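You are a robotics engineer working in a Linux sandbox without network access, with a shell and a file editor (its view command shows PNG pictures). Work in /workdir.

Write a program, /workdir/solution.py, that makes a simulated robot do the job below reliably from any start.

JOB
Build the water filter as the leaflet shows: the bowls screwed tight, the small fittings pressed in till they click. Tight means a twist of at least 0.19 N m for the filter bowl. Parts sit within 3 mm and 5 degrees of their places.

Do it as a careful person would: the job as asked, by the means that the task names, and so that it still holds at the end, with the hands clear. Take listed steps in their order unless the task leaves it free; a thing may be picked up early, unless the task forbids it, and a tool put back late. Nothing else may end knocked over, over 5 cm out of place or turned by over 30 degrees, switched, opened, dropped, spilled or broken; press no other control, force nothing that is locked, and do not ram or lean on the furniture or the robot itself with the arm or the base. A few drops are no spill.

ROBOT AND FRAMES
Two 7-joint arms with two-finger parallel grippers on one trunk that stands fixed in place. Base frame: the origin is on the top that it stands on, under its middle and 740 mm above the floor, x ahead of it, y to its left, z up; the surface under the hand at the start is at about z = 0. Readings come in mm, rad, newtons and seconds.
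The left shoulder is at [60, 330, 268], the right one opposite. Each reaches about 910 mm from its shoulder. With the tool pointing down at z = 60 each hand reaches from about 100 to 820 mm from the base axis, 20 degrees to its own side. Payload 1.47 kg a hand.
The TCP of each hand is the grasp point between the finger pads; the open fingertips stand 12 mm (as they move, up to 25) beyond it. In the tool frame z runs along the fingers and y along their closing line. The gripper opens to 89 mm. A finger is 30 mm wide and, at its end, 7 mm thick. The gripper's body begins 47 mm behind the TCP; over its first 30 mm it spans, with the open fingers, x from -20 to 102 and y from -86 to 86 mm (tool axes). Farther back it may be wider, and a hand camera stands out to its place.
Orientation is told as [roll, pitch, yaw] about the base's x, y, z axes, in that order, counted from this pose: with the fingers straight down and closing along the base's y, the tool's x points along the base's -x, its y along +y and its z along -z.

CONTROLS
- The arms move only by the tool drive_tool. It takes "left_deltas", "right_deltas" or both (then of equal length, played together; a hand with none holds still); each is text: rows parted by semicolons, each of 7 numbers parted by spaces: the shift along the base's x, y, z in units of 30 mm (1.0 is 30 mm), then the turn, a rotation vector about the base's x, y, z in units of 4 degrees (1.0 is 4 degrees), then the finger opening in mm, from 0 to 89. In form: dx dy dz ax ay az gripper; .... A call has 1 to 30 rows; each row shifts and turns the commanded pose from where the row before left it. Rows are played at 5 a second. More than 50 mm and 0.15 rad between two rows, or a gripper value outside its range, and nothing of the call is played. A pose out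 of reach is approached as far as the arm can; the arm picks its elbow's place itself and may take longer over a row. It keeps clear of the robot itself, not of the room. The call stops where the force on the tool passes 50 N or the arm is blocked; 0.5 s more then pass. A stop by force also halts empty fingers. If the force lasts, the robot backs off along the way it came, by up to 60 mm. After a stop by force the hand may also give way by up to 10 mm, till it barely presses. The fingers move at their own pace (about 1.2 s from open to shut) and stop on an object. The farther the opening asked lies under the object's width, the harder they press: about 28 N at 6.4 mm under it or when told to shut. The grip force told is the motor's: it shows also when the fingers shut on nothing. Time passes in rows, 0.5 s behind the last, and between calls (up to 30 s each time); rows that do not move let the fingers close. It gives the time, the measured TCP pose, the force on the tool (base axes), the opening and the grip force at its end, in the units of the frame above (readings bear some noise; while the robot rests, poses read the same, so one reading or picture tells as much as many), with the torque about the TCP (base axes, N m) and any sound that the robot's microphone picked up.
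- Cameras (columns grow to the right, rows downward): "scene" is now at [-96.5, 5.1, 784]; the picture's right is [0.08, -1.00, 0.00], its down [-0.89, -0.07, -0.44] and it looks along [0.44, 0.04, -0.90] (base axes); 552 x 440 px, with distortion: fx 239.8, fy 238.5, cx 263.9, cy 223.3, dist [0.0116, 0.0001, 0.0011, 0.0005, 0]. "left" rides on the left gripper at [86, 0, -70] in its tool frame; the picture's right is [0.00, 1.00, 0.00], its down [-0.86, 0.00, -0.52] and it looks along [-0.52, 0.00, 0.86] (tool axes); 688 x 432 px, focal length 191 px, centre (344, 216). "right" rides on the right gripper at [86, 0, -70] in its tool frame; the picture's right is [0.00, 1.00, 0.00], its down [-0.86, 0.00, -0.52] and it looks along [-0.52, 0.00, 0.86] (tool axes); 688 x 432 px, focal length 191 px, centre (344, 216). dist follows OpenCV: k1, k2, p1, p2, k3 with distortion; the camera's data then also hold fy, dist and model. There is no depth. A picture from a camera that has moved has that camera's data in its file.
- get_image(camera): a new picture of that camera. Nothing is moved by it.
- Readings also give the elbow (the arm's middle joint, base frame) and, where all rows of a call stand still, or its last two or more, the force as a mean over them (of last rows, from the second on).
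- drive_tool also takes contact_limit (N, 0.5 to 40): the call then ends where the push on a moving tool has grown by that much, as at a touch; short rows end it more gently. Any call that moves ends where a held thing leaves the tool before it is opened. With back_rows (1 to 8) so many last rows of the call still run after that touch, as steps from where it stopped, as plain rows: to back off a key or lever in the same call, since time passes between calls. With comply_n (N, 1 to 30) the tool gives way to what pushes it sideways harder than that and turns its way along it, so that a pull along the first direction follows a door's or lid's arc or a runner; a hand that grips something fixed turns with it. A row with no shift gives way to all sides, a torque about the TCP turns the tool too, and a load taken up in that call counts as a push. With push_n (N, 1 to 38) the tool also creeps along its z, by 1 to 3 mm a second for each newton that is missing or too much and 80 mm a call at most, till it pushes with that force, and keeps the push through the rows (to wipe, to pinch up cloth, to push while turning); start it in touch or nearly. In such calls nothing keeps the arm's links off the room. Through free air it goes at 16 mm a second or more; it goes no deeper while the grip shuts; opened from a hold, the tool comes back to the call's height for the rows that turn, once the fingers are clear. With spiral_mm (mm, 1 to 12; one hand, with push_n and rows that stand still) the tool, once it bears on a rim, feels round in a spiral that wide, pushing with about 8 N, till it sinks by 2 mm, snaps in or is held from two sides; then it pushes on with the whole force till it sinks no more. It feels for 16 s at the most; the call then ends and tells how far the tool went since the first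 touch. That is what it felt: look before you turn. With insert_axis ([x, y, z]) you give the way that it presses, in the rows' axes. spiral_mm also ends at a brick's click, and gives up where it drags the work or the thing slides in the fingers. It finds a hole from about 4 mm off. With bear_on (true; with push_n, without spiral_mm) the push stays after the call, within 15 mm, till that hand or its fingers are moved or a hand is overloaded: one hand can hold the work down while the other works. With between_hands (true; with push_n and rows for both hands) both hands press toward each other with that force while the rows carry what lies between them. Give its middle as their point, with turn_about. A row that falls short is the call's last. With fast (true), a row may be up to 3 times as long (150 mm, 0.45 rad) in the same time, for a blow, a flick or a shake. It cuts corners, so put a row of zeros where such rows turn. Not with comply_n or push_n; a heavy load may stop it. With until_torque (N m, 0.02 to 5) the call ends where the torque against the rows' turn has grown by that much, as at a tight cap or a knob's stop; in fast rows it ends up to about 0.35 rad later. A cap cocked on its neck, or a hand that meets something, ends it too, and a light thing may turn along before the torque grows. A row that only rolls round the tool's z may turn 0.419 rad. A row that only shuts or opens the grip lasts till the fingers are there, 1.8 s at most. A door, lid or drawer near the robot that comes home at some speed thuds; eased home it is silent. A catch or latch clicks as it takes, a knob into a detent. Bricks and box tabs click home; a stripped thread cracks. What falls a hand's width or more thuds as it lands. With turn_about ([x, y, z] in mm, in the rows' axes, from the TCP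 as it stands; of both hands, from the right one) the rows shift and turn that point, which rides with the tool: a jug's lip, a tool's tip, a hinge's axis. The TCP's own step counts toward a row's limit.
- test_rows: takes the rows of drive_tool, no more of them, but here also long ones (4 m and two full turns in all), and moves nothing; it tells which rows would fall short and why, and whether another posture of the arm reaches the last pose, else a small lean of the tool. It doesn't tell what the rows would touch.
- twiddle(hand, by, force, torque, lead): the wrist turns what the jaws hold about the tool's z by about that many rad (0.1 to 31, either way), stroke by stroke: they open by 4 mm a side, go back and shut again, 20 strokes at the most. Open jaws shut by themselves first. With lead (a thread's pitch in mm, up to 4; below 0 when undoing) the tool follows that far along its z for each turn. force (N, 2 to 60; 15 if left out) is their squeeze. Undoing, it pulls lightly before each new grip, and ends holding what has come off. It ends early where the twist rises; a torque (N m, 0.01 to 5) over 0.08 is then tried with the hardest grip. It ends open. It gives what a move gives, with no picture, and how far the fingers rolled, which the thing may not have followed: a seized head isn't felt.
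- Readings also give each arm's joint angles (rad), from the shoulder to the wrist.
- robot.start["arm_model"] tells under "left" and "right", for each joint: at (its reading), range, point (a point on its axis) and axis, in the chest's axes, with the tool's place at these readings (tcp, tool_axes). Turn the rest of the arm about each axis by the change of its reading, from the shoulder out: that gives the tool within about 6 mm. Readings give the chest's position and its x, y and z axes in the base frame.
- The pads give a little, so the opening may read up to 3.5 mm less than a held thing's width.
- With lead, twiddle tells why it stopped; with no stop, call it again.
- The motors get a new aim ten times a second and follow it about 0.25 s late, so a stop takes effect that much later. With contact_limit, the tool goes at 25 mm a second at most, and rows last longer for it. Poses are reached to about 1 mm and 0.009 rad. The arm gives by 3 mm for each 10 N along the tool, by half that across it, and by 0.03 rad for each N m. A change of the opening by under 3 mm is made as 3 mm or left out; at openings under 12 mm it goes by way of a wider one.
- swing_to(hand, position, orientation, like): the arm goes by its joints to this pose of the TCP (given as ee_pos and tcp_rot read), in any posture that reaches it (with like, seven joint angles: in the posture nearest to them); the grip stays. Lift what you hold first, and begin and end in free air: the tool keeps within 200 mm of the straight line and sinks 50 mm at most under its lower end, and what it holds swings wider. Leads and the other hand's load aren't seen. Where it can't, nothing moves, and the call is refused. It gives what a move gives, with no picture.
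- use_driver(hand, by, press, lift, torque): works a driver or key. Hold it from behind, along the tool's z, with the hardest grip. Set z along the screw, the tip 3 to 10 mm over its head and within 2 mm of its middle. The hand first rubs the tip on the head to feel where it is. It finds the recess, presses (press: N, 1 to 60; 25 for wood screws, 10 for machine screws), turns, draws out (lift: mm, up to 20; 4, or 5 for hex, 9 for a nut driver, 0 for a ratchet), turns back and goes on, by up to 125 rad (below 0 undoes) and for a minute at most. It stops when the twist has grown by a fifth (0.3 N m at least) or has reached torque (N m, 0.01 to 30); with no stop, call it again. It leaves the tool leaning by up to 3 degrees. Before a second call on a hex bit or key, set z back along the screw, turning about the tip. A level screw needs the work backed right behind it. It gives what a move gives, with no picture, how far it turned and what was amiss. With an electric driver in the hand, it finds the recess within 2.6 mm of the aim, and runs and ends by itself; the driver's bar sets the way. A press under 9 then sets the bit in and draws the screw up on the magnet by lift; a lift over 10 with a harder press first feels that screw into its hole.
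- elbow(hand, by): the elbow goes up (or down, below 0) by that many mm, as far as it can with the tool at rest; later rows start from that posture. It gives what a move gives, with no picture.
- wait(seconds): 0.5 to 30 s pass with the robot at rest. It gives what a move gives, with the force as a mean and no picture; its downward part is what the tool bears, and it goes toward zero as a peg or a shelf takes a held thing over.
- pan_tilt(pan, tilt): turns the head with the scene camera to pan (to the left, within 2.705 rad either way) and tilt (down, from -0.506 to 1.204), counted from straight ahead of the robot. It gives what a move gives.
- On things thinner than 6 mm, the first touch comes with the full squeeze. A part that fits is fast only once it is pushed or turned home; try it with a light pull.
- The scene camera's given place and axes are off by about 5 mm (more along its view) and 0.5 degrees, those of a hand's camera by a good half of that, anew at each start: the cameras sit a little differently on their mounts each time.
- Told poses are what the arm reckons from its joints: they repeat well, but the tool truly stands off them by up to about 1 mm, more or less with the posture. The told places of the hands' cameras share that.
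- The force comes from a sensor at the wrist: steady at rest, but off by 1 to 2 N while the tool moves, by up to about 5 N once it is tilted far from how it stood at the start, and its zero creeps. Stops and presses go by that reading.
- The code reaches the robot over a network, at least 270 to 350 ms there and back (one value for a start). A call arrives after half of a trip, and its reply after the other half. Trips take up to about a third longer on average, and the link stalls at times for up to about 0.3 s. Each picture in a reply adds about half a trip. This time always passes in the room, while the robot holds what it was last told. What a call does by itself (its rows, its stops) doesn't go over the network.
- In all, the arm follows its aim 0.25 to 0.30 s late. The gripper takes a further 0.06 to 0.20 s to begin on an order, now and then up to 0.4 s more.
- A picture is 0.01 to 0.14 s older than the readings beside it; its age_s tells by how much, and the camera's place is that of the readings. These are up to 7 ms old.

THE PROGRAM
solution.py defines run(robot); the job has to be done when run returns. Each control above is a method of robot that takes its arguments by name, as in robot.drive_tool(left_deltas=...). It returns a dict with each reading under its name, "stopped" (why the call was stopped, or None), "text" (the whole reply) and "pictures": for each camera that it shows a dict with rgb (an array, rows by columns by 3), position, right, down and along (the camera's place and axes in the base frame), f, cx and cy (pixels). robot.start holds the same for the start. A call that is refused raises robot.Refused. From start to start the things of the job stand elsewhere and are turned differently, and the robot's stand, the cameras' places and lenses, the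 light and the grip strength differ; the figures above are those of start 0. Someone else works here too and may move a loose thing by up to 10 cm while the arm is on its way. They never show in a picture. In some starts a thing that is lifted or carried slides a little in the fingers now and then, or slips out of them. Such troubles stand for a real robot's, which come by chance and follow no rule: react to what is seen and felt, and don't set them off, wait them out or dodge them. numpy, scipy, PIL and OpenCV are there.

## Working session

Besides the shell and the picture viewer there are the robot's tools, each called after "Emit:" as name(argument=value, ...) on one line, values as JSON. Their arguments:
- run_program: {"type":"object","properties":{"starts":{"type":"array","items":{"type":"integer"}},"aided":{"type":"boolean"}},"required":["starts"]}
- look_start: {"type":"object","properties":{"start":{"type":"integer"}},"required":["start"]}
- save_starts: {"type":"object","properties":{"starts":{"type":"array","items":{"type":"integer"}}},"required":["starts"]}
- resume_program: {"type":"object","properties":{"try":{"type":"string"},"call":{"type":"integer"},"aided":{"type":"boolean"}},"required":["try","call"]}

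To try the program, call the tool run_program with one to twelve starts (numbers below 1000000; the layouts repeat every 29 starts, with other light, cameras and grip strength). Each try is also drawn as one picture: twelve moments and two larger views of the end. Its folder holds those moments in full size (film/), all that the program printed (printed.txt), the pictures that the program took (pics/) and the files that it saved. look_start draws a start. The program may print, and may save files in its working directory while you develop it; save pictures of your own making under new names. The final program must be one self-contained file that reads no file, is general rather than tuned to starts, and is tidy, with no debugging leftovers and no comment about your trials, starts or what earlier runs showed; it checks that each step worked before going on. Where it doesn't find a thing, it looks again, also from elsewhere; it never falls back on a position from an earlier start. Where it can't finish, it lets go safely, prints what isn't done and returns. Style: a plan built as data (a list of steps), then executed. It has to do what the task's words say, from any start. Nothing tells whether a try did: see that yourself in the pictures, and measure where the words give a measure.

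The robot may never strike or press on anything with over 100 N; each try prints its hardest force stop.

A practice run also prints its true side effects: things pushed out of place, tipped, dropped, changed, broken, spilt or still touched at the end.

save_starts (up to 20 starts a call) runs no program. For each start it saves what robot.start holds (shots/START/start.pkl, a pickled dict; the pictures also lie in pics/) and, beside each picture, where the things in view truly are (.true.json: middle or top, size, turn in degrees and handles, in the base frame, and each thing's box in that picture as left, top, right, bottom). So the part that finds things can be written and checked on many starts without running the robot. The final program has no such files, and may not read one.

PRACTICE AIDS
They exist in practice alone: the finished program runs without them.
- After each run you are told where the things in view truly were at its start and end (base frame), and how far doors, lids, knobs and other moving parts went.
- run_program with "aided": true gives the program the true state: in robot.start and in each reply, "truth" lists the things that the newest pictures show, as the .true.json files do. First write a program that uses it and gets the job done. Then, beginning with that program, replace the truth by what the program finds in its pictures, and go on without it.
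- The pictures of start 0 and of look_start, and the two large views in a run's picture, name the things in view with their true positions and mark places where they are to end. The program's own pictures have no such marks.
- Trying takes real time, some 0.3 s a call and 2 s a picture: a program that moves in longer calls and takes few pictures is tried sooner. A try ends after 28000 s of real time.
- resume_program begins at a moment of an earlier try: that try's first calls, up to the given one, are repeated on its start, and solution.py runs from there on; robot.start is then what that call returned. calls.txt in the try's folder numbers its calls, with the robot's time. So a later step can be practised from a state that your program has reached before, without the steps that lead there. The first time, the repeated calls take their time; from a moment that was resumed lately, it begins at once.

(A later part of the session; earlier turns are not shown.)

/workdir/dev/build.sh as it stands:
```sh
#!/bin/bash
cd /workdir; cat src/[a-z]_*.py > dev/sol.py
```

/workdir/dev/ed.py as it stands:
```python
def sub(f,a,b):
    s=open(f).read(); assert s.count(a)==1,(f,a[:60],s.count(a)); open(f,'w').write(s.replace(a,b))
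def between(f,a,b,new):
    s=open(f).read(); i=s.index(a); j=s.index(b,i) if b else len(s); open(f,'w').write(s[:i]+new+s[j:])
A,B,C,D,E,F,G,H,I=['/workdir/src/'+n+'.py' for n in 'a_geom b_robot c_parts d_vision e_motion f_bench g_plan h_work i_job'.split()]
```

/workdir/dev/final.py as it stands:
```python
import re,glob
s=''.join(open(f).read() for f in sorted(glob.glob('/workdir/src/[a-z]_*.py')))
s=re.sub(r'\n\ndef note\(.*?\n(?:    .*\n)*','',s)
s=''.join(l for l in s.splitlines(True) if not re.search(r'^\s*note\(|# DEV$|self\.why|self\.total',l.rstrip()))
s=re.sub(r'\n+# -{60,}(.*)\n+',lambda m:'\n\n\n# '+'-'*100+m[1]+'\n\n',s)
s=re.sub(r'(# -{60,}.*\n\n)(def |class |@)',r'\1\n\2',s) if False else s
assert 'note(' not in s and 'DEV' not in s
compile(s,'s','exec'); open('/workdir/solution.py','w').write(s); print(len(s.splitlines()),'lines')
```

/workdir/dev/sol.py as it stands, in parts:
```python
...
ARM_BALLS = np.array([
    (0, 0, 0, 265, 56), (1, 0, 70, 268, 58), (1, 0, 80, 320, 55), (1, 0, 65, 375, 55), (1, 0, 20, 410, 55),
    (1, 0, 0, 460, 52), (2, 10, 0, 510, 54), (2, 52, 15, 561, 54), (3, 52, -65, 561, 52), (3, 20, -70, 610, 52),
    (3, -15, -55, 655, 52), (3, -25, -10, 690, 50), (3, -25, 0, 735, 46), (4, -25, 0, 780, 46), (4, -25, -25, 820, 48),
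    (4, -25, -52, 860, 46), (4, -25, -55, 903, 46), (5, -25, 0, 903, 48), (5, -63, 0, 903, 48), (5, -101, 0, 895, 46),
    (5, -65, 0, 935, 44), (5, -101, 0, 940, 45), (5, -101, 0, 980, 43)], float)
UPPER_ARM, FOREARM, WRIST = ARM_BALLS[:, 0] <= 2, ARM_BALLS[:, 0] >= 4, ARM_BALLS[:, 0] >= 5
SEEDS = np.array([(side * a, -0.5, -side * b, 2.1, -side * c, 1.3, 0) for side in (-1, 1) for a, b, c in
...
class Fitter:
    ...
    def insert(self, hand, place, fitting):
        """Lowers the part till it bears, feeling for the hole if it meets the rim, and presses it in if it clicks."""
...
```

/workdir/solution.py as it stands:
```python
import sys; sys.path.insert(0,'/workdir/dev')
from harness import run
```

```bash
cd /workdir; cat src/d_vision.py src/e_motion.py
```

```text
# ---------------------------------------------------------------------------------------------------- pictures

# How plain colours look against the table: mean and spread of log brightness, red over green and green over blue.
SHADES = [
    (GREY, (-0.05, -0.002, -0.002), (0.22, 0.014, 0.019)), (BEIGE, (-0.03, 0.065, 0.125), (0.26, 0.018, 0.032)),
    (STEEL, (0.12, -0.018, -0.026), (0.20, 0.013, 0.017)), (WHITE, (0.38, 0.006, 0.005), (0.17, 0.016, 0.021)),
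    (WHITE, (-0.15, 0.020, 0.030), (0.30, 0.014, 0.020)), (BLACK, (-1.15, 0.015, -0.008), (0.36, 0.026, 0.036)),
    (BLUE, (-0.40, -0.20, -0.23), (0.33, 0.080, 0.060)), (BLUE, (-0.65, -0.07, -0.12), (0.25, 0.045, 0.050)),
    (RED, (-0.55, 0.46, 0.04), (0.32, 0.100, 0.060)), (GREEN, (-0.55, -0.27, 0.22), (0.34, 0.090, 0.065)),
    (ORANGE, (-0.30, 0.26, 0.38), (0.35, 0.045, 0.085))]
Fit = namedtuple("Fit", "pose match seen")
Edges = namedtuple("Edges", "points normals pixels found")


def likeness(rgb):
    """How likely pixels, scaled so that the table is 1, show each plain colour; the colour is the first axis."""
    r, g, b = np.moveaxis(rgb + np.float32(0.06), -1, 0)
    features = np.log((r + g + b) / 3.18), (r - g) / (r + g), (g - b) / (g + b)
    odds = np.zeros((CHROME, *r.shape), np.float32)
    for colour, means, spreads in SHADES:
        off = 1 + sum(((feature - mean) / spread) ** 2 for feature, mean, spread in zip(features, means, spreads)) / 7
        odds[colour] += 1 / (off * off) ** 2 / off / float(np.prod(spreads))
    return odds / odds.sum(0)


def firmness(shifts, turns, axes=np.eye(3)):
    """How firmly a guessed pose is held, from its likely errors along and about the axes."""
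    both = np.kron(np.eye(2), axes)
    return both @ np.diag(1 / np.r_[np.broadcast_to(shifts, 3), np.broadcast_to(turns, 3)] ** 2) @ both.T


class View:
    """A hand camera's picture, with the robot's own parts that may show in it."""

    def __init__(self, picture, frame, robot):
        self.picture = picture
        self.rgb, self.f, self.centre = picture["rgb"], picture["f"], np.array([picture["cx"], picture["cy"]]) - 0.5
        self.frame, self.robot = frame, robot
        self.size = np.array(self.rgb.shape[1::-1])
        sample = cv2.blur(self.rgb[:self.size[1] * 2 // 3], (5, 5))[::4, ::4].reshape(-1, 3).astype(np.float32) + 1
        sample = sample[sample.mean(1) > 0.6 * np.median(sample)]
        tint = np.abs(np.log(sample[:, 0] / sample[:, 2]) - 0.1) + np.abs(np.log(sample[:, 0] / sample[:, 1]) - 0.04)
        self.table = np.median(sample[tint <= max(np.quantile(tint, 0.25), 0.2)], 0)
        self._maps = None

    eye = property(lambda self: self.frame[:3, 3])

    def project(self, points):
        local = (points - self.eye) @ self.frame[:3, :3]
        return self.centre + self.f * local[..., :2] / np.maximum(local[..., 2:], 1), local[..., 2]

    def rays(self, pixels):
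        return (pixels - self.centre) / self.f @ self.frame[:3, :2].T + self.frame[:3, 2]

    def shows(self, points, margin=3):
        pixels, depth = self.project(points)
        return (depth > 15) & (pixels > margin).all(-1) & (pixels < self.size - 1 - margin).all(-1)

    def sample(self, pixels):
        x, y = np.moveaxis(pixels.astype(np.float32), -1, 0)
        return cv2.remap(self.rgb, x, y, cv2.INTER_LINEAR, borderMode=cv2.BORDER_REPLICATE) / self.table

    def map_of(self, colour):
        """The likeness of every pixel to a colour; chrome shows as a crowd of edges."""
        if self._maps is None:
            smooth = cv2.GaussianBlur(self.rgb / self.table, (0, 0), 0.8)
            shade = np.log(smooth + np.float32(0.1))
            busy = sum(np.abs(cv2.Sobel(shade, -1, *order)) for order in ((1, 0), (0, 1))).mean(2)
            busy = np.clip(cv2.GaussianBlur(busy, (0, 0), 2) * 1.6 - 0.25, 0, 1)
            self._maps = (255 * np.concatenate([likeness(smooth), busy[None]])).astype(np.uint8)
        return self._maps[colour] / np.float32(255)

    def cover(self, solids, margin=2):
        """Which pixels the solids cover."""
        mask = np.zeros(self.size[::-1], np.uint8)
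        for k in range(len(solids)):
            spacing = max(solids.halves[k].max() / 4, solids.halves[k].min() / 2)
            pixels, depth = self.project(solids[k:k + 1].skin(spacing))
            if (depth > 5).sum() > 2:
                corners = np.clip(pixels[depth > 5], -9000, 9000).round().astype(np.int32)
                cv2.fillConvexPoly(mask, cv2.convexHull(corners), 1)
        return cv2.dilate(mask, np.ones((2 * margin + 1,) * 2, np.uint8)) > 0

    def edges(self, own, scene, reach):
        """Follows the visible outline of the solids and finds the picture's edge within reach pixels of each point."""
        distance = max(np.linalg.norm(own.frames[:, :3, 3] - self.eye, axis=1).min(), 60)
        points, ways = own.outline(self.eye, 2.5 * distance / self.f)
        inside = self.shows(points, 4)
        if inside.sum() < 5:
            return None
        points, ways = points[inside], ways[inside]
        pixels, depth = self.project(points)
        normals = unit(self.project(points + 0.1 * ways)[0] - pixels)[:, ::-1] * (-1, 1)
        all_ = own + scene[scene.colours != GLASS] + self.robot
        rays = self.rays(np.concatenate([pixels - 1.2 * normals, pixels + 1.2 * normals, pixels]))
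        hits, numbers = all_.cast(self.eye, rays)
        numbers = numbers.reshape(3, -1)[:2]
        colours = np.where(numbers < 0, UNKNOWN, all_.colours[numbers])
        is_own = (numbers >= 0) & (numbers < len(own)) & (colours != UNKNOWN)
        by_finger = (numbers >= len(all_) - len(self.robot)) & (colours == BLACK)
        keep = (hits[-len(depth):] > depth - 1.5) & (colours[0] != colours[1]) & is_own.any(0) & ~by_finger.any(0)
        if keep.sum() < 5:
            return None
        points, pixels, normals, colours = points[keep], pixels[keep], normals[keep], colours[:, keep]
        offsets, found = self._search(pixels, normals, colours, reach)
        return Edges(points, normals, pixels + offsets[:, None] * normals, found)

    def _search(self, pixels, normals, colours, reach):
        """Where along each normal the first colour gives way to the second, and whether it does.

        Chrome has no colour of its own and is full of edges, of which the outermost are preferred.
        """
        steps, lines = np.arange(-reach - 2.5, reach + 3), np.arange(len(pixels))
        rgb = self.sample(pixels[:, None] + steps[:, None] * normals[:, None])
        like = np.concatenate([likeness(rgb), np.zeros((2, *rgb.shape[:2]), np.float32)])
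        lead = like[colours[0], lines] - like[colours[1], lines]
        count = 2 * reach + 1
        contrast = sum(weight * lead[:, k:k + count] for k, weight in enumerate((0.25, 0.4, 0.35, -0.35, -0.4, -0.25)))
        shade = np.log(rgb + 0.1)
        change = sum(weight * shade[:, k + 1:k + 1 + count] for k, weight in enumerate((0.5, 0.5, -0.5, -0.5)))
        steepness = np.linalg.norm(change, axis=2)
        sharpness, away = steepness / (steepness + 0.3), np.arange(-reach, reach + 1) / reach
        shiny = (colours[0] == CHROME)[:, None] * 1.0 - (colours[1] == CHROME)[:, None]
        response = np.where(shiny, sharpness + 0.6 * np.clip(contrast, 0, 1) + 0.12 * shiny * away,
                            0.5 * np.clip(contrast / 0.2, 0, 1) * sharpness + np.minimum(contrast, 1))
        best = (response - 0.2 * away ** 2).argmax(1)
        slopes = (rgb[:, :-1] - rgb[:, 1:])[lines[:, None], best[:, None] + np.arange(5)]
        slopes = np.maximum(np.einsum("nkc,nc->nk", slopes, unit(change[lines, best])), 0)
        slopes = np.maximum(slopes - 0.2 * slopes.max(1, keepdims=True), 0) + 1e-6
        return best - reach + slopes @ np.arange(-2, 3) / slopes.sum(1), response[lines, best] > 0.35

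    def misfit(self, edges, points):
        """How many pixels the found edges lie from the points, and how that changes as the points move."""
        pixels, depth = self.project(points)
        slant = ((pixels - self.centre) * edges.normals).sum(1) / self.f
        scale = self.f / np.maximum(depth, 1)
        rates = np.column_stack([edges.normals, -slant]) @ self.frame[:3, :3].T * scale[:, None]
        return ((edges.pixels - pixels) * edges.normals).sum(1), rates


def fit(shape, guess, views, scene, firm, reaches=(8, 4, 2), pivot=None):
    """Moves a shape from a guessed pose till its outline lies on the edges in the views."""
    shape = shape[shape.colours != GLASS]
    pivot = shape.frames[:, :3, 3].mean(0) if pivot is None else pivot
    place, traced = guess, []
    for reach in reaches:
        traced = [(view, view.edges(shape.at(place), scene, reach)) for view in views]
        traced = [(view, edges, apply(inverse(place), edges.points)) for view, edges in traced if edges]
        for scale in (0.6 * reach, 0.35 * reach, 0.25 * reach):
            middle = apply(place, [pivot])[0]
            away = np.r_[middle - apply(guess, [pivot])[0], rotvec(place[:3, :3] @ guess[:3, :3].T)]
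            gram, pull = firm.copy(), -firm @ away
            for view, edges, local in traced:
                points = apply(place, local)
                errors, rates = view.misfit(edges, points)
                rates = np.hstack([rates, cross(points - middle, rates)])
                weights = edges.found / (1 + (errors / scale) ** 2) * min(1, 30 / len(errors)) / max(scale, 0.7) ** 2
                gram, pull = gram + rates.T * weights @ rates, pull + rates.T @ (weights * errors)
            step = np.linalg.solve(gram, pull)
            place = shifted(turned(place, step[3:], middle), step[:3])
    hits = [edges.found & (np.abs(view.misfit(edges, apply(place, local))[0]) < 1.2) for view, edges, local in traced]
    seen = sum(map(len, hits))
    return Fit(place, sum(map(np.sum, hits)) / (seen + 3), seen)


def mount_from(views):
    """The camera's true place on the tool, from views of the open fingers given in the tool frame."""
    tips = fit(OPEN_TIPS, np.eye(4), views, Solids(), firmness(3.0, 0.003), (9, 5, 2, 2), CAMERA_MOUNT[:3, 3])
    return inverse(tips.pose) @ CAMERA_MOUNT if tips.match > 0.5 else CAMERA_MOUNT


def best_views(views, point, count=4):
    """The nearest views in which the robot does not hide the point."""
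    views = [view for view in views
             if view.shows(point, 8) and view.robot.cast(view.eye, (point - view.eye)[None])[0][0] > 1]
    return sorted(views, key=lambda view: np.linalg.norm(view.eye - point))[:count]


class Evidence:
    """How much each cell of the space over the table looks like a colour, over several views."""

    CORNER, CELL, COUNT = np.array([-60.0, -720.0, 0.0]), np.array([3.0, 3.0, 4.0]), np.array([260, 480, 48])

    def __init__(self, views):
        self.views, self.open = views, []
        for view in views:
            grid = np.stack(np.meshgrid(*map(np.arange, view.size)), -1)
            self.open.append((view.rays(grid)[..., 2] < -0.2) & ~view.cover(view.robot, 3))

    def explain(self, solids):
        """Leaves aside the pixels of things that are known."""
        self.open = [mask & ~view.cover(solids) for view, mask in zip(self.views, self.open)]

    def grid(self, colour, levels):
        """The evidence (x, y, level), from 0 to 255."""
        out = np.zeros(self.COUNT, np.uint8)
        pairs = [np.dstack([view.map_of(colour) * mask * 255, mask * 255]).astype(np.uint8)
                 for view, mask in zip(self.views, self.open)]
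        for level in levels:
            total = np.zeros((*self.COUNT[:2], 2), np.uint16)
            for view, pair in zip(self.views, pairs):
                lens = np.array([[view.f, 0, view.centre[0]], [0, view.f, view.centre[1]], [0, 0, 1]])
                plane = np.column_stack([self.CELL * Y, self.CELL * X, self.CORNER + level * self.CELL * Z - view.eye])
                total += cv2.warpPerspective(pair, lens @ view.frame[:3, :3].T @ plane, self.COUNT[1::-1].tolist(),
                                             flags=cv2.INTER_LINEAR | cv2.WARP_INVERSE_MAP)
            out[..., level] = total[..., 0] * np.float32(255) / (total[..., 1] + np.float32(90))
        return out

    def guesses(self, pattern, turns, lifts, floors, extra=(), count=5):
        """The poses in which a pattern agrees best with the evidence.

        It is tried in each turn, its origin that lift over the floors (x, y) that are not NaN, and in the extra poses.
        """
        points = np.vstack([group[1] for group in pattern.groups])
        tops = [(points @ turn[2]).max() + lift + np.nanmax(floors) for turn, lift in zip(turns, lifts)]
        top = max(tops + [apply(one, points)[:, 2].max() for one in extra])
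        levels = range(min(int(top / self.CELL[2]) + 2, self.COUNT[2]))
        grids = {colour: self.grid(colour, levels) for colour in {group[0] for group in pattern.groups}}
        found, main = [], grids[pattern.groups[0][0]]
        peak = main.max(2) * np.isfinite(floors)
        x, y = np.nonzero((peak >= min(0.3 * 255, 0.6 * peak.max())) & np.isfinite(floors))
        for turn, lift in zip(turns, lifts):
            rise = floors[x, y] + lift + turn[2] @ pattern.anchor
            cells = np.column_stack([x, y, np.clip(np.round(rise / self.CELL[2]), 0, self.COUNT[2] - 1)]).astype(int)
            level = main[tuple(cells.T)]
            likely = np.argsort(level)[-15000:]
            likely = likely[level[likely] >= 0.3 * level.max()]
            for height in np.unique(rise[likely]):
                some = cells[likely[rise[likely] == height]]
                values = self._scores(pattern, grids, some, turn)
                for k in np.argsort(-values)[:60:5]:
                    place = np.r_[self.CORNER[:2] + some[k, :2] * self.CELL[:2], height]
                    found.append((values[k], place - turn @ pattern.anchor, turn))
        picked, ends = [], np.array([pattern.anchor, points.mean(0), np.zeros(3)])
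        apart = min(0.22 * np.ptp(points, axis=0).max(), 30)
        for value, place, turn in sorted(found, key=lambda entry: -entry[0]):
            if len(picked) == count or value < 0.03:
                break
            own = place + ends @ turn.T
            if all(np.linalg.norm(own - apply(other, ends), axis=1).max() > apart for other in picked):
                picked.append(pose(place, turn))
        cells = [np.round((apply(one, [pattern.anchor]) - self.CORNER) / self.CELL).astype(int) for one in extra]
        values = np.array([self._scores(pattern, grids, cell, one[:3, :3])[0] for cell, one in zip(cells, extra)])
        return [extra[k] for k in np.argsort(-values)[:4] if values[k] > 0.03] + picked

    def _scores(self, pattern, grids, cells, turn):
        total, strides = 0, np.array([self.COUNT[1] * self.COUNT[2], self.COUNT[2], 1])
        for colour, points, weight in pattern.groups:
            steps = np.round((points - pattern.anchor) @ turn.T / self.CELL).astype(int)
            steps[:, 2] = np.clip(steps[:, 2], -cells[:, 2].min(), self.COUNT[2] - 1 - cells[:, 2].max())
            values = grids[colour].take((cells @ strides)[:, None] + steps @ strides, mode="clip")
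            total = total + weight * values.mean(1)
        return total / 255
# ---------------------------------------------------------------------------------------------------- moving

class Body:
    """The robot: passes orders on and keeps the newest readings."""

    def __init__(self, robot):
        self.robot, self.readings = robot, dict(robot.start)
        self.hands = [Hand(self, name, arm) for name, arm in arms_of(robot.start).items()]
        self.active, self.sounds = self.hands[0], []
        self.frame = MAST + joined(hand.arm.column for hand in self.hands)
        self.guards = MAST + joined(hand.arm.guard for hand in self.hands)

    def call(self, control, **arguments):
        try:
            reply = getattr(self.robot, control)(**arguments)
        except self.robot.Refused as refusal:
            raise Refusal(f"{control} was refused: {refusal}") from None
        self.readings.update(reply)
        self.sounds += re.findall(r"snap|pop", " ".join(re.findall(r"heard:.*", reply["text"])))
        return reply

    def other(self, hand):
        return self.hands[hand is self.hands[0]]


class Hand:
    """One arm with its gripper and its camera."""

    def __init__(self, body, name, arm):
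        self.body, self.name, self.arm = body, name, arm
        self.side = np.sign(arm.foot[1])
        self.opening, self.loaded, self.mount, self.failures = OPEN, False, None, []

    def _reading(self, key):
        return np.asarray(self.body.readings[f"{self.name}_{key}"], float)

    tool = property(lambda self: pose(self._reading("ee_pos"), tool_turn(*self._reading("tcp_rot"))))
    joints = property(lambda self: self._reading("joint angles"))
    gap = property(lambda self: float(self._reading("finger_gap")))
    force = property(lambda self: self._reading("ft_force"))
    moment = property(lambda self: self._reading("moment"))
    holding = property(lambda self: self.gap > self.opening + 3 and self._reading("gripper_force") > 10)

    def surroundings(self):
        """The rest of the robot."""
        other = self.body.other(self)
        return self.body.frame + other.arm.solids(other.joints)

    def in_sight(self):
        """The rest of the robot, with the other gripper as it looks."""
        other = self.body.other(self)
        gripper = (fingers(other.gap) + PALM).at(other.tool)
        return self.body.frame + other.arm.solids(other.joints)[:len(ARM_BALLS)] + gripper

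    def look(self):
        """A view from the hand at rest."""
        self.body.call("wait", seconds=0.5)
        picture = self.body.call("get_image", camera=self.name)["pictures"][self.name]
        robot = (fingers(self.gap) + PALM[:2]).at(self.tool) + self.arm.solids(self.joints)[:8] + self.in_sight()
        return View(picture, self.tool @ (CAMERA_MOUNT if self.mount is None else self.mount), robot)

    def calibrate(self, views):
        """Finds how the camera sits from its views of the open fingers, and corrects these views."""
        self.mount = mount_from([View(view.picture, CAMERA_MOUNT, finger_links(OPEN)) for view in views])
        for view in views:
            view.frame = view.frame @ inverse(CAMERA_MOUNT) @ self.mount

    def drive(self, path, **options):
        """Plays poses as rows, counted from the tool's present pose; says what stopped them, if anything."""
        path = np.concatenate([[self.tool], path])
        shifts, turns = np.diff(path[:, :3, 3], axis=0), rotvec(path[1:, :3, :3] @ np.swapaxes(path[:-1, :3, :3], 1, 2))
        rows = [" ".join(f"{value:.4f}" for value in (*shift / 30, *turn / (4 * DEG), self.opening))
                for shift, turn in zip(shifts, turns)]
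        for first in range(0, len(rows), 30):
            reply = self.body.call("drive_tool", **{f"{self.name}_deltas": ";".join(rows[first:first + 30])}, **options)
            if self.loaded and not self.holding:
                self.loaded = False
                raise Trouble(f"the {self.name} hand has lost what it held")
            if reply["stopped"] or "out of reach" in reply["text"]:
                return reply["stopped"] or "out of reach"
        return ""

    def travel(self, *poses, step=25.0):
        """Goes through free air by straight legs."""
        if self.drive(through([self.tool, *poses], step=step)) or np.linalg.norm((self.tool - poses[-1])[:3, 3]) > 12:
            raise Trouble(f"the {self.name} hand did not arrive")

    def creep(self, *poses, limit=4.0, step=2.0):
        """Goes slowly by straight legs till the push has grown by the limit; says what stopped it, if anything."""
        return self.drive(through([self.tool, *poses], step=step), contact_limit=limit)

    def grip(self, opening):
        self.opening, self.loaded = float(np.clip(opening, 0, OPEN)), False
        self.drive([self.tool])
        self.loaded = self.holding

    def swing(self, goal, obstacles):
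        """Takes the empty hand to a posture by its joints, round the obstacles; where a way is refused, by another."""
        for refused in range(4):
            if (corners := next(islice(self.routes(goal, obstacles), 3 * refused, None), None)) is None:
                break
            with suppress(Refusal):
                for start, end in pairwise(corners):
                    for joints in np.linspace(start, end, int(np.abs(end - start)[:6].max() / 0.9) + 2)[1:]:
                        self._swing_to(joints)
                return
        raise Trouble(f"no free way for the {self.name} arm")

    def _swing_to(self, joints):
        target = self.arm.tools(joints[None])[0]
        angles = Rotation.from_matrix(target[:3, :3] @ TOOL_DOWN).as_euler("xyz")
        reply = self.body.call("swing_to", hand=self.name, position=target[:3, 3].tolist(), orientation=angles.tolist(),
                               like=joints.tolist())
        if reply["stopped"]:
            raise Trouble(f"the swing was stopped: {reply['stopped']}")

    def park(self, obstacles):
        if np.abs(self.joints - PARKED)[:6].max() > 0.25:
            self.swing(np.r_[PARKED[:6], self.joints[6]], obstacles + self.surroundings())

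    def routes(self, goal, obstacles):
        """Chains of postures from the present one to the goal between which the joints can turn evenly."""
        start, chance = self.joints, np.random.default_rng(int(self.body.readings["time"]))
        needed = min(22.0, self.arm.clearance(np.array([start, goal]), obstacles, True).min() - 3)

        def free(a, b):
            passed = np.linspace(a, b, int(np.abs(b - a).max() / 0.06) + 2)
            return self.arm.clearance(passed, obstacles, True).min() >= needed

        if free(start, goal):
            yield start, goal
        scatter = chance.normal(size=(300, 7)) * np.linspace(0.15, 0.8, 300)[:, None] * (1, 1, 1, 1, 1, 1, 0.5)
        stops, firsts, lasts = start + chance.random((300, 1)) * (goal - start) + scatter, [], []
        for stop in stops[(self.arm.room(stops) > 0.15) & (self.arm.clearance(stops, obstacles, True) > 30)]:
            first, last = free(start, stop), free(stop, goal)
            if first and last:
                yield start, stop, goal
            firsts, lasts = firsts + [stop] * int(first), lasts + [stop] * int(last)
        for first, last in sorted(product(firsts, lasts), key=lambda pair: np.abs(pair[0] - pair[1]).max())[:150]:
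            if free(first, last):
                yield start, first, last, goal

    def go_to(self, targets, obstacles):
        """Swings to the handiest of some poses."""
        choices = self.arm.postures(targets)[0]
        if len(choices):
            choices = choices[self.arm.clearance(choices, obstacles, True) > 20]
        effort = self.arm.strain(choices) + 0.15 * np.abs(choices - self.joints).sum(1)
        for goal in choices[np.argsort(effort)[:6]]:
            if any(self.routes(goal, obstacles)):
                return self.swing(goal, obstacles)
        raise Trouble(f"the {self.name} hand cannot get there")
```

```bash
cd /workdir; cat dev/planall.sh; cat dev/use_harness.sh; cat > /tmp/unused.py <<'EOF'
import ast,sys,re,builtins
s=open(sys.argv[1]).read(); t=ast.parse(s)
loads={n.id for n in ast.walk(t) if isinstance(n,ast.Name) and isinstance(n.ctx,ast.Load)}|{n.attr for n in ast.walk(t) if isinstance(n,ast.Attribute) and isinstance(n.ctx,ast.Load)}
top=set()
for n in t.body:
    if isinstance(n,(ast.FunctionDef,ast.ClassDef)): top.add(n.name)
    if isinstance(n,ast.Assign):
        top|={x.id for y in n.targets for x in ast.walk(y) if isinstance(x,ast.Name)}
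    if isinstance(n,(ast.Import,ast.ImportFrom)): top|={(a.asname or a.name).split('.')[0] for a in n.names}
print('unused top',sorted(top-loads))
for c in ast.walk(t):
    if isinstance(c,ast.ClassDef):
        for f in c.body:
            if isinstance(f,ast.FunctionDef) and f.name not in loads and not f.name.startswith('__'): print('unused method',c.name,f.name)
print('unused attrs',{n.attr for n in ast.walk(t) if isinstance(n,ast.Attribute) and isinstance(n.ctx,ast.Store)}-loads)
for f in ast.walk(t):
    if isinstance(f,ast.FunctionDef):
        st={n.id for n in ast.walk(f) if isinstance(n,ast.Name) and isinstance(n.ctx,ast.Store)}|{a.arg for n in ast.walk(f) if isinstance(n,ast.arguments) for a in n.args+n.kwonlyargs+([n.vararg] if n.vararg else [])+([n.kwarg] if n.kwarg else [])}
        ld={n.id for n in ast.walk(f) if isinstance(n,ast.Name) and isinstance(n.ctx,ast.Load)}
        if st-ld-{'_','self'}: print('unused local',f.name,st-ld-{'_','self'})
        inner={n.name for n in ast.walk(f) if isinstance(n,ast.FunctionDef)}|{n.name for n in ast.walk(f) if isinstance(n,ast.ExceptHandler) and n.name}
        und=ld-st-top-set(dir(builtins))-inner
        if und: print('undefined',f.name,und)
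EOF
cp solution.py /tmp/harness_solution.py; python3 dev/final.py; python3 /tmp/unused.py solution.py; awk 'length($0)>120' solution.py; grep -n -B3 -A3 '^# -----' solution.py | cut -c1-130 | head -120
```

```text
#!/bin/bash
cd /workdir/dev; export OMP_NUM_THREADS=1 OPENBLAS_NUM_THREADS=1
echo ${@:-$(seq 0 28)} | tr ' ' '\n' | xargs -P2 -n1 python3 plan.py > /tmp/plan.txt 2>&1; sort -n /tmp/plan.txt
printf "import sys; sys.path.insert(0,'/workdir/dev')\nfrom harness import run\n" > /workdir/solution.py
2178 lines
unused top ['FOREARM', 'run']
unused attrs set()
undefined free {'self', 'obstacles', 'needed'}
undefined height {'place', 'hand'}
36-    """A part cannot be found or reached, so that there is nothing to try but to look again."""
37-
38-
39:# ---------------------------------------------------------------------------------------------------- geometry
40-
41-def unit(v):
42-    v = np.asarray(v, float)
--
289-    return sum(pieces, Solids())
290-
291-
292:# ---------------------------------------------------------------------------------------------------- the robot's build
293-
294-TOOL_DOWN = np.diag([-1.0, 1.0, -1.0])
295-OPEN = 89.0
--
501-    return {hand: Arm(readings["arm_model"][hand], chest) for hand in HANDS}
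502-
503-
504:# ---------------------------------------------------------------------------------------------------- the things
505-
506-UPRIGHT, UPSIDE_DOWN = np.eye(3), rot(np.pi * X)
507-ON_SIDE, ON_OTHER_SIDE = rot(np.pi / 2 * X), rot(-np.pi / 2 * X)
--
655-              Hold((-5, 0, 93), (-5, 0, 121), Y, 9.5, 15, 22, 0.8, blind=-X)], holders=HOLDERS[2:], sure=0.5)
656-
657-
658:# ---------------------------------------------------------------------------------------------------- pictures
659-
660-# How plain colours look against the table: mean and spread of log brightness, red over green and green over blue.
661-SHADES = [
--
910-        return total / 255
911-
912-
913:# ---------------------------------------------------------------------------------------------------- moving
914-
915-class Body:
916-    """The robot: passes orders on and keeps the newest readings."""
--
1064-        raise Trouble(f"the {self.name} hand cannot get there")
1065-
1066-
1067:# ---------------------------------------------------------------------------------------------------- what is known
1068-
1069-ON_THE_TABLE = firmness((30, 30, 0.05), (0.0005, 0.0005, 0.2))
1070-HOLDER_FLOOR, HOLDER_PIVOT = 9.5, 7 * Z
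--
1309-        return again.pose if again.match > found.match - 0.25 else found.pose
1310-
1311-
1312:# ---------------------------------------------------------------------------------------------------- planning a move
1313-
1314-MOST_LEAN, DROOP = 66 * DEG, 15.0
1315-# Lines in the tool frame along which the hand's camera sees well past the fingers.
--
1635-                    break
1636-
1637-
1638:# ---------------------------------------------------------------------------------------------------- the work
1639-
1640-# Hand positions (x, y to the hand's own side, heading in degrees) for each round of looking over the table.
1641-VIEWPOINTS = (((250, 390, -90), (235, 130, 0), (345, 130, 180), (345, 380, 180)),
--
2079-                hand.park(self.bench.obstacles())
2080-
2081-
2082:# ---------------------------------------------------------------------------------------------------- the job
2083-
2084-# The leaflet's steps; those that share a stage may be taken in any order. Places are in the frame of the filter's base.
2085-Step = namedtuple("Step", "stage name kind place fitting finish", defaults=[None])
```

```bash
cd /workdir; grep -n FOREARM dev/*.py | grep -v '^dev/sol' | head -3; python3 - <<'EOF'
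import sys; sys.path.insert(0,'/workdir/dev')
from ed import *
sub(B,"UPPER_ARM, FOREARM, WRIST = ARM_BALLS[:, 0] <= 2, ARM_BALLS[:, 0] >= 4, ARM_BALLS[:, 0] >= 5","UPPER_ARM, WRIST = ARM_BALLS[:, 0] <= 2, ARM_BALLS[:, 0] >= 5")
EOF
bash dev/build.sh; cp /tmp/plan.txt /tmp/plan_before.txt; time bash dev/planall.sh 0 3 8 12 21 25 | cut -c1-260; echo; sort -n /tmp/plan_before.txt | grep -E '^(0|3|8|12|21|25) ' | cut -c1-260
```

```text
0: n10  bl:l14>15 wh:l29>60 or:l30>60 bo:l33>60 bo:r0>0 bo:r38>52 st:l14>15BED(358,-90) st:l52>38 el:l16>15BED(331,-106) el:r60>30UP(368,411) el:l30>30 kn:l0>0 sp:l30>30UP(267,-4) t19
3: n10  bl:l45>45 wh:l38>52 or:l0>0 bo:l29>60 bo:l30>60 bo:r41>60 st:l18>15BED(351,-119) st:l52>38 el:r15>15BED(404,145) el:l60>30UP(368,411) el:l30>30 kn:l1>0 sp:l30>30UP(267,-4) t18
8: n10  bl:l15>15 wh:l30>60 or:l0>0 bo:l30>60 bo:l30>60 bo:l30>60 st:r45>45 PUSH:r40>40[-30. -52.] el:r30>60UP(368,310) el:l30>30 kn:l0>0 sp:l30>30UP(268,-105) t40
12: n10  bl:r0>0 wh:l15>15 or:l15>15 bo:l0>0 bo:l30>60 bo:r60>30 st:l54>38 el:l52>38UP(318,260) el:l30>30 kn:l1>0 sp:l3>0UP(217,-155) t12
21: n10  bl:r0>0 wh:r30>60 bo:r17>15BED(335,-528) or:r15>15 bo:r45>45 bo:r15>15 bo:l52>38 st:l29>60BED(335,391) st:r52>38 PUSH:l40>40[-72. -54.] el:r6>0BED(312,-223) el:r60>30UP(317,260) el:r30>30 kn:l2>0 sp:l30>30UP(217,-155) t46
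25: n9  bl:r15>15 wh:r15>15 or:l30>60 bo:l45>45 bo:r0>0 bo:r38>52 el:l0>0BED(370,-179) el:l38>52 kn:l0>0 sp:l30>30UP(268,-55) t13

real	1m18.718s
user	2m27.710s
sys	0m3.612s
```

```bash
cd /workdir; cat dev/det2.py | head -40; cat dev/corner.py | head -60
```

```text
# det2.py shard n : first surveys of recent runs, found anew
import sys,time; sys.path.insert(0,'/workdir/dev')
from rec import *
np.set_printoptions(precision=0,suppress=True,linewidth=200)
runs=sorted(glob.glob('/workdir/runs/02[134]_*'))[int(sys.argv[1])::int(sys.argv[2])]
for run in runs:
    k=next(k for k in notes(run) if k['what']=='survey'); old=bench_of(k['state'])
    views=[view_of(run,*v) for v in k['views']]
    b=Bench([Part(p.name,p.kind) for p in old.parts]); ev=Evidence(views); t=time.time()
    b.find_fixtures(ev); b.find_parts(ev)
    out=[]
    for p in b.parts:
        if p.pose is None: out.append(p.name+' NONE'); continue
        d=min([min(p.kind.apart(p.pose,q.pose),p.kind.apart(p.kind.end_for_end(p.pose),q.pose) if p.kind.reversible else 1e9) for q in old.parts if q.kind is p.kind and q.pose is not None] or [999])
        if d>3: out.append('%s %.0f'%(p.name,d))
    print(os.path.basename(run),out,'%.0fs'%(time.time()-t),flush=True)
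# corner.py shard nshards [ids...] : plans for the cases of corner.pkl
import sys,time; sys.path.insert(0,'/workdir/dev')
from rec import *
np.set_printoptions(precision=0,suppress=True,linewidth=160)
cases_=pickle.load(open('/workdir/dev/corner.pkl','rb'))
ids=[int(a) for a in sys.argv[3:]] or range(len(cases_))
for i in list(ids)[int(sys.argv[1])::int(sys.argv[2])]:
    r,n,k,P,near=cases_[i]; f=fitter_at(r,n); b=f.bench; part=b.parts[k]; part.pose=P; t=time.time(); log=[]; res='LONG'
    for h in f.body.hands: h.failures=[]
    for turn in range(7):
        ch=[c for c in choices_of(f) if c[1] is part]
        try: step,p,m=next_move(f,ch)
        except Trouble: res='FAIL'; break
        log.append(('' if p is part else 'other:')+('move' if m.width else 'push%s'%(m.goal-m.start)[:2,3]))
        if p is part and m.width: res='ok'; break
        p.cornered+=[m.start]*(not m.width)
        R=b.rested(p.kind,m.goal); p.pose=m.goal if R is None else R
    print(i,res,part.name.split()[-1],near,apply(P,[part.kind.middle])[0],'ax',(P[:3,2]*10).round(),'base',b.base[:2,3],log,'%.0fs'%(time.time()-t),flush=True)
```

```bash
cd /workdir; sort -n /tmp/plan.txt | sed 's/ t[0-9]*$//' > /tmp/after.txt; cp /tmp/before_format.py dev/sol.py; bash dev/planall.sh 0 3 8 12 21 25 | sed 's/ t[0-9]*$//' > /tmp/bef.txt; diff /tmp/after.txt /tmp/bef.txt && echo SAME; bash dev/build.sh; cd dev; export OMP_NUM_THREADS=1; (python3 det2.py 0 12 & python3 corner.py 0 8; wait) 2>&1 | cut -c1-200
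```

```text
SAME
0 ok elbow ['top', array([ 48., 107.])] [293. 141.  48.] ax [-6. -8.  0.] base [245.  34.] ['move'] 5s
8 ok stopper ['top', array([-47., 121.])] [200. 156.  49.] ax [-8. -7.  0.] base [246.  34.] ['move'] 1s
16 ok knob ['top', array([ -34., -108.])] [212. -75.  53.] ax [ 8. -6.  0.] base [246.  34.] ['move'] 3s
24 ok elbow ['top', array([ 11., 163.])] [256. 248.  48.] ax [4. 9. 0.] base [245.  85.] ['move'] 4s
32 ok knob ['top', array([   1., -160.])] [ 245. -124.   53.] ax [ 1. 10.  0.] base [244.  36.] ['move'] 3s
021_start30 [] 17s
023_start110 [] 17s
```

```bash
cd /workdir; bash dev/build.sh; bash dev/use_harness.sh; cat solution.py; ls dev/resume.json dev/opts.py 2>&1; cat dev/harness.py | head -80
```

```text
import sys; sys.path.insert(0,'/workdir/dev')
from harness import run
ls: cannot access 'dev/opts.py': No such file or directory
dev/resume.json
import sys,os,json,pickle,time,traceback,re,shutil
sys.path.insert(0,'/workdir/dev')
import sol
from sol import *
np.set_printoptions(precision=1,suppress=True,linewidth=220)
LIMIT=7
class Spy:
    def __init__(s,r,start): s.r=r; s.start=start; s.Refused=r.Refused; s.n=0; s.truth=[]; s.pic=None; s.alltruth=[]; s.log=open('log.txt','w')
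    def __getattr__(s,name):
        def f(**k):
            s.n+=1
            try: x=getattr(s.r,name)(**k)
            except s.Refused as e: s.log.write(f'{s.n} {name} REFUSED {e}\n'); raise
            if 'truth' in x and name=='get_image': s.truth=x['truth']
            if name=='get_image': s.alltruth=s.alltruth[-11:]+[x.get('truth') or []]; s.pic=(s.n,k['camera']); x['pictures'][k['camera']]['n']=s.n
            h=k.get('hand') or ('left' if 'left_deltas' in k else 'right' if 'right_deltas' in k else None)
            opt={a:b for a,b in k.items() if a not in('left_deltas','right_deltas','position','orientation','like','hand')}
            line=f'{s.n} t{x.get("time",0):.0f} {name} {h or ""} {opt or ""}'
            if h:
                if name=='drive_tool': rows=k[h+'_deltas'].split(';'); line+=f' rows{len(rows)} g{rows[0].split()[-1][:4]}'
                line+=f' p{np.array(x[h+"_ee_pos"])} r{np.array(x[h+"_tcp_rot"])/DEG} F{np.array(x[h+"_ft_force"])} M{x[h+"_moment"]} gap{x[h+"_finger_gap"]}/{x[h+"_gripper_force"]}'
                if name=='swing_to': line+=' dq%.2f'%np.abs(np.array(x[h+'_joint angles'])-k['like']).max()
            line+=' '+' || '.join(l for l in x['text'].split('\n') if l and not re.match(r'(time|left_|right_|chest|head pan|truth|(left|right) joints allow|picture|camera)',l))[:420]*(name!='get_image')
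            s.log.write(line+'\n'); s.log.flush(); return x
        return f
def err(spy,part,P):
    key=part.name.split()[-1] if 'cartr' not in part.name else part.name
    ts=[t for t in spy.truth if key in t['name']]
    if not ts: return ''
    c=apply(P,[part.kind.middle+(1.85*Z if part.kind is KNOB else 0)])[0]; t=min(ts,key=lambda t:np.linalg.norm(t['centre']-c))
    tilt=angle_between(P[:3,2],Z)/DEG
    yaw='' if part.kind.round or tilt>20 else ' yaw%.0f'%((np.arctan2(P[1,0],P[0,0])/DEG-90-t['yaw']+180)%360-180)
    return f'err{c-t["centre"]} tilt{tilt:.0f}/{t["tilt"]}{yaw}'
def delta(a,b,at=None):
    at=np.zeros(3) if at is None else at
    return f'{apply(a,[at])[0]-apply(b,[at])[0]}{rotvec(a[:3,:3]@b[:3,:3].T)/DEG}'
def state(f):
    b=f.bench
    return dict(base=b.base,board=b.board,leaflet=b.leaflet,parts=[{k:v for k,v in vars(p).items() if k!='kind'} for p in b.parts],hands=[(h.mount,h.opening) for h in f.body.hands],
                active=f.body.active.name,doubt=f.in_doubt,readings={k:v for k,v in f.body.readings.items() if k not in('pictures','truth')})
def restore(f,st):
    b=f.bench; b.base,b.board,b.leaflet=st['base'],st['board'],st['leaflet']; f.in_doubt=st['doubt']
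    for p,d in zip(b.parts,st['parts']): vars(p).update(d)
    for h,(m,o) in zip(f.body.hands,st['hands']): h.mount,h.opening=m,o; f.body.active=h if h.name==st['active'] else f.body.active
def run(robot):
    t0=time.time(); st=None; start=robot.start; shutil.copy('/workdir/dev/sol.py','sol_copy.py')
    if 'arm_model' not in start or start['time']>1:
        cfg=json.load(open('/workdir/dev/resume.json')); st=pickle.load(open(f'/workdir/runs/{cfg["try"]}/state_{cfg["call"]}.pkl','rb')); start=st['readings']
    spy=Spy(robot,start); F=[]; T=[]; notes=open('notes.pkl','wb')
    if st: spy.n=cfg['call']
    brief=open('brief.txt','w')
    def say(*a,loud=False):
        line=f'[{spy.n}] '+' '.join(map(str,a)); spy.log.write('#### '+line+'\n'); brief.write(line+'\n'); brief.flush()
        if loud: print(line,flush=True)
    def note(what,**k):
        p=k.get('part'); h=k.get('hand'); v=k.get('view')
        if v is not None:
            pickle.dump(dict(what=what,n=v.picture['n'],cam=spy.pic[1],frame=v.frame,robot=v.robot._fields(),f=v.f,more=[(w.picture['n'],w.frame,w.robot._fields()) for w in k.get('views',[])[:-1]],state=state(F[0]),part=p and F[0].bench.parts.index(p),truth=spy.truth,
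                        **{a:(tuple(b) if a=='found' else [tuple(x) for x in b] if a=='fits' else b) for a,b in k.items() if a in('found','fits','before','held','tool','known','goal')}),notes); notes.flush()
        if what=='begin':
            F.append(k['fitter'])
            if st: restore(F[0],st)
        elif what=='state': pickle.dump(state(F[0]),open(f'state_{spy.n}.pkl','wb'))
        elif what=='move':
            m=k['move']; A,B=m.start@m.grasp,m.goal@m.grasp
            say('MOVE',p.name,m.hand.name,'%.0f>%.0f@%.0f'%(np.arccos(-A[2,2].clip(-1,1))/DEG,np.arccos(-B[2,2].clip(-1,1))/DEG,np.arctan2(-B[1,2],-B[0,2])/DEG),'cam','up' if A[2,0]>0 else 'low','w',m.width,m.start[:3,3].round(),'->',m.goal[:3,3].round(),'final' if k['final'] else 'via','t%.0f cpu%.0f'%(F[0].body.readings['time'],time.process_time()))
        elif what in('recheck','top','round','confirm'): f=k['found']; say(' ',what,p.name if what=='round' else '','%.2f/%d'%(f.match,f.seen),delta(f.pose,k['before'],p.kind.middle),err(spy,p,f.pose))
        elif what=='in_hand':
            f=max(k['fits'],key=lambda f:f.match); f=k['fits'][-1]; say('  in_hand'+'2'*(len(k['views'])>1),*['%.2f/%d'%(f.match,f.seen) for f in k['fits']],delta(inverse(k['tool'])@f.pose,k['held'],p.kind.middle),err(spy,p,f.pose))
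        elif what=='sight': f=k['found']; say('  sight %.2f/%d'%(f.match,f.seen),delta(f.pose@inverse(k['known'])@k['goal'],k['goal']))
        elif what=='grip': say('  grip gap',h.gap,'off',(h.tool-k['pick'])[:3,3],'F',h.force)
        elif what in('down','spiral','press','squeeze'): say(' ',what,(h.tool-k['place'])[:3,3],'F',h.force,*['M',h.moment*100]*(what=='squeeze'),'gap',h.gap,F[0].body.sounds)
        elif what=='inspect':
            pickle.dump(dict(what='survey',near=F[0].bench.parts.index(p),before=k['before'],views=[(v.picture['n'],v.frame,v.robot._fields()) for v in k['views']],state=state(F[0]),truth=spy.alltruth),notes); notes.flush()
            keep=spy.truth; spy.truth=[t for ts in spy.alltruth[-3:] for t in ts]
            say('INSPECT',p.name,len(k['views']),'LOST' if p.pose is None else delta(p.pose,k['before'],p.kind.middle)+' '+err(spy,p,p.pose)); spy.truth=keep
        elif what=='trouble':
            say('TROUBLE',k['text']); T.append(1)
            if len(T)>=LIMIT: raise RuntimeError('too many troubles')
        elif what=='survey':
```

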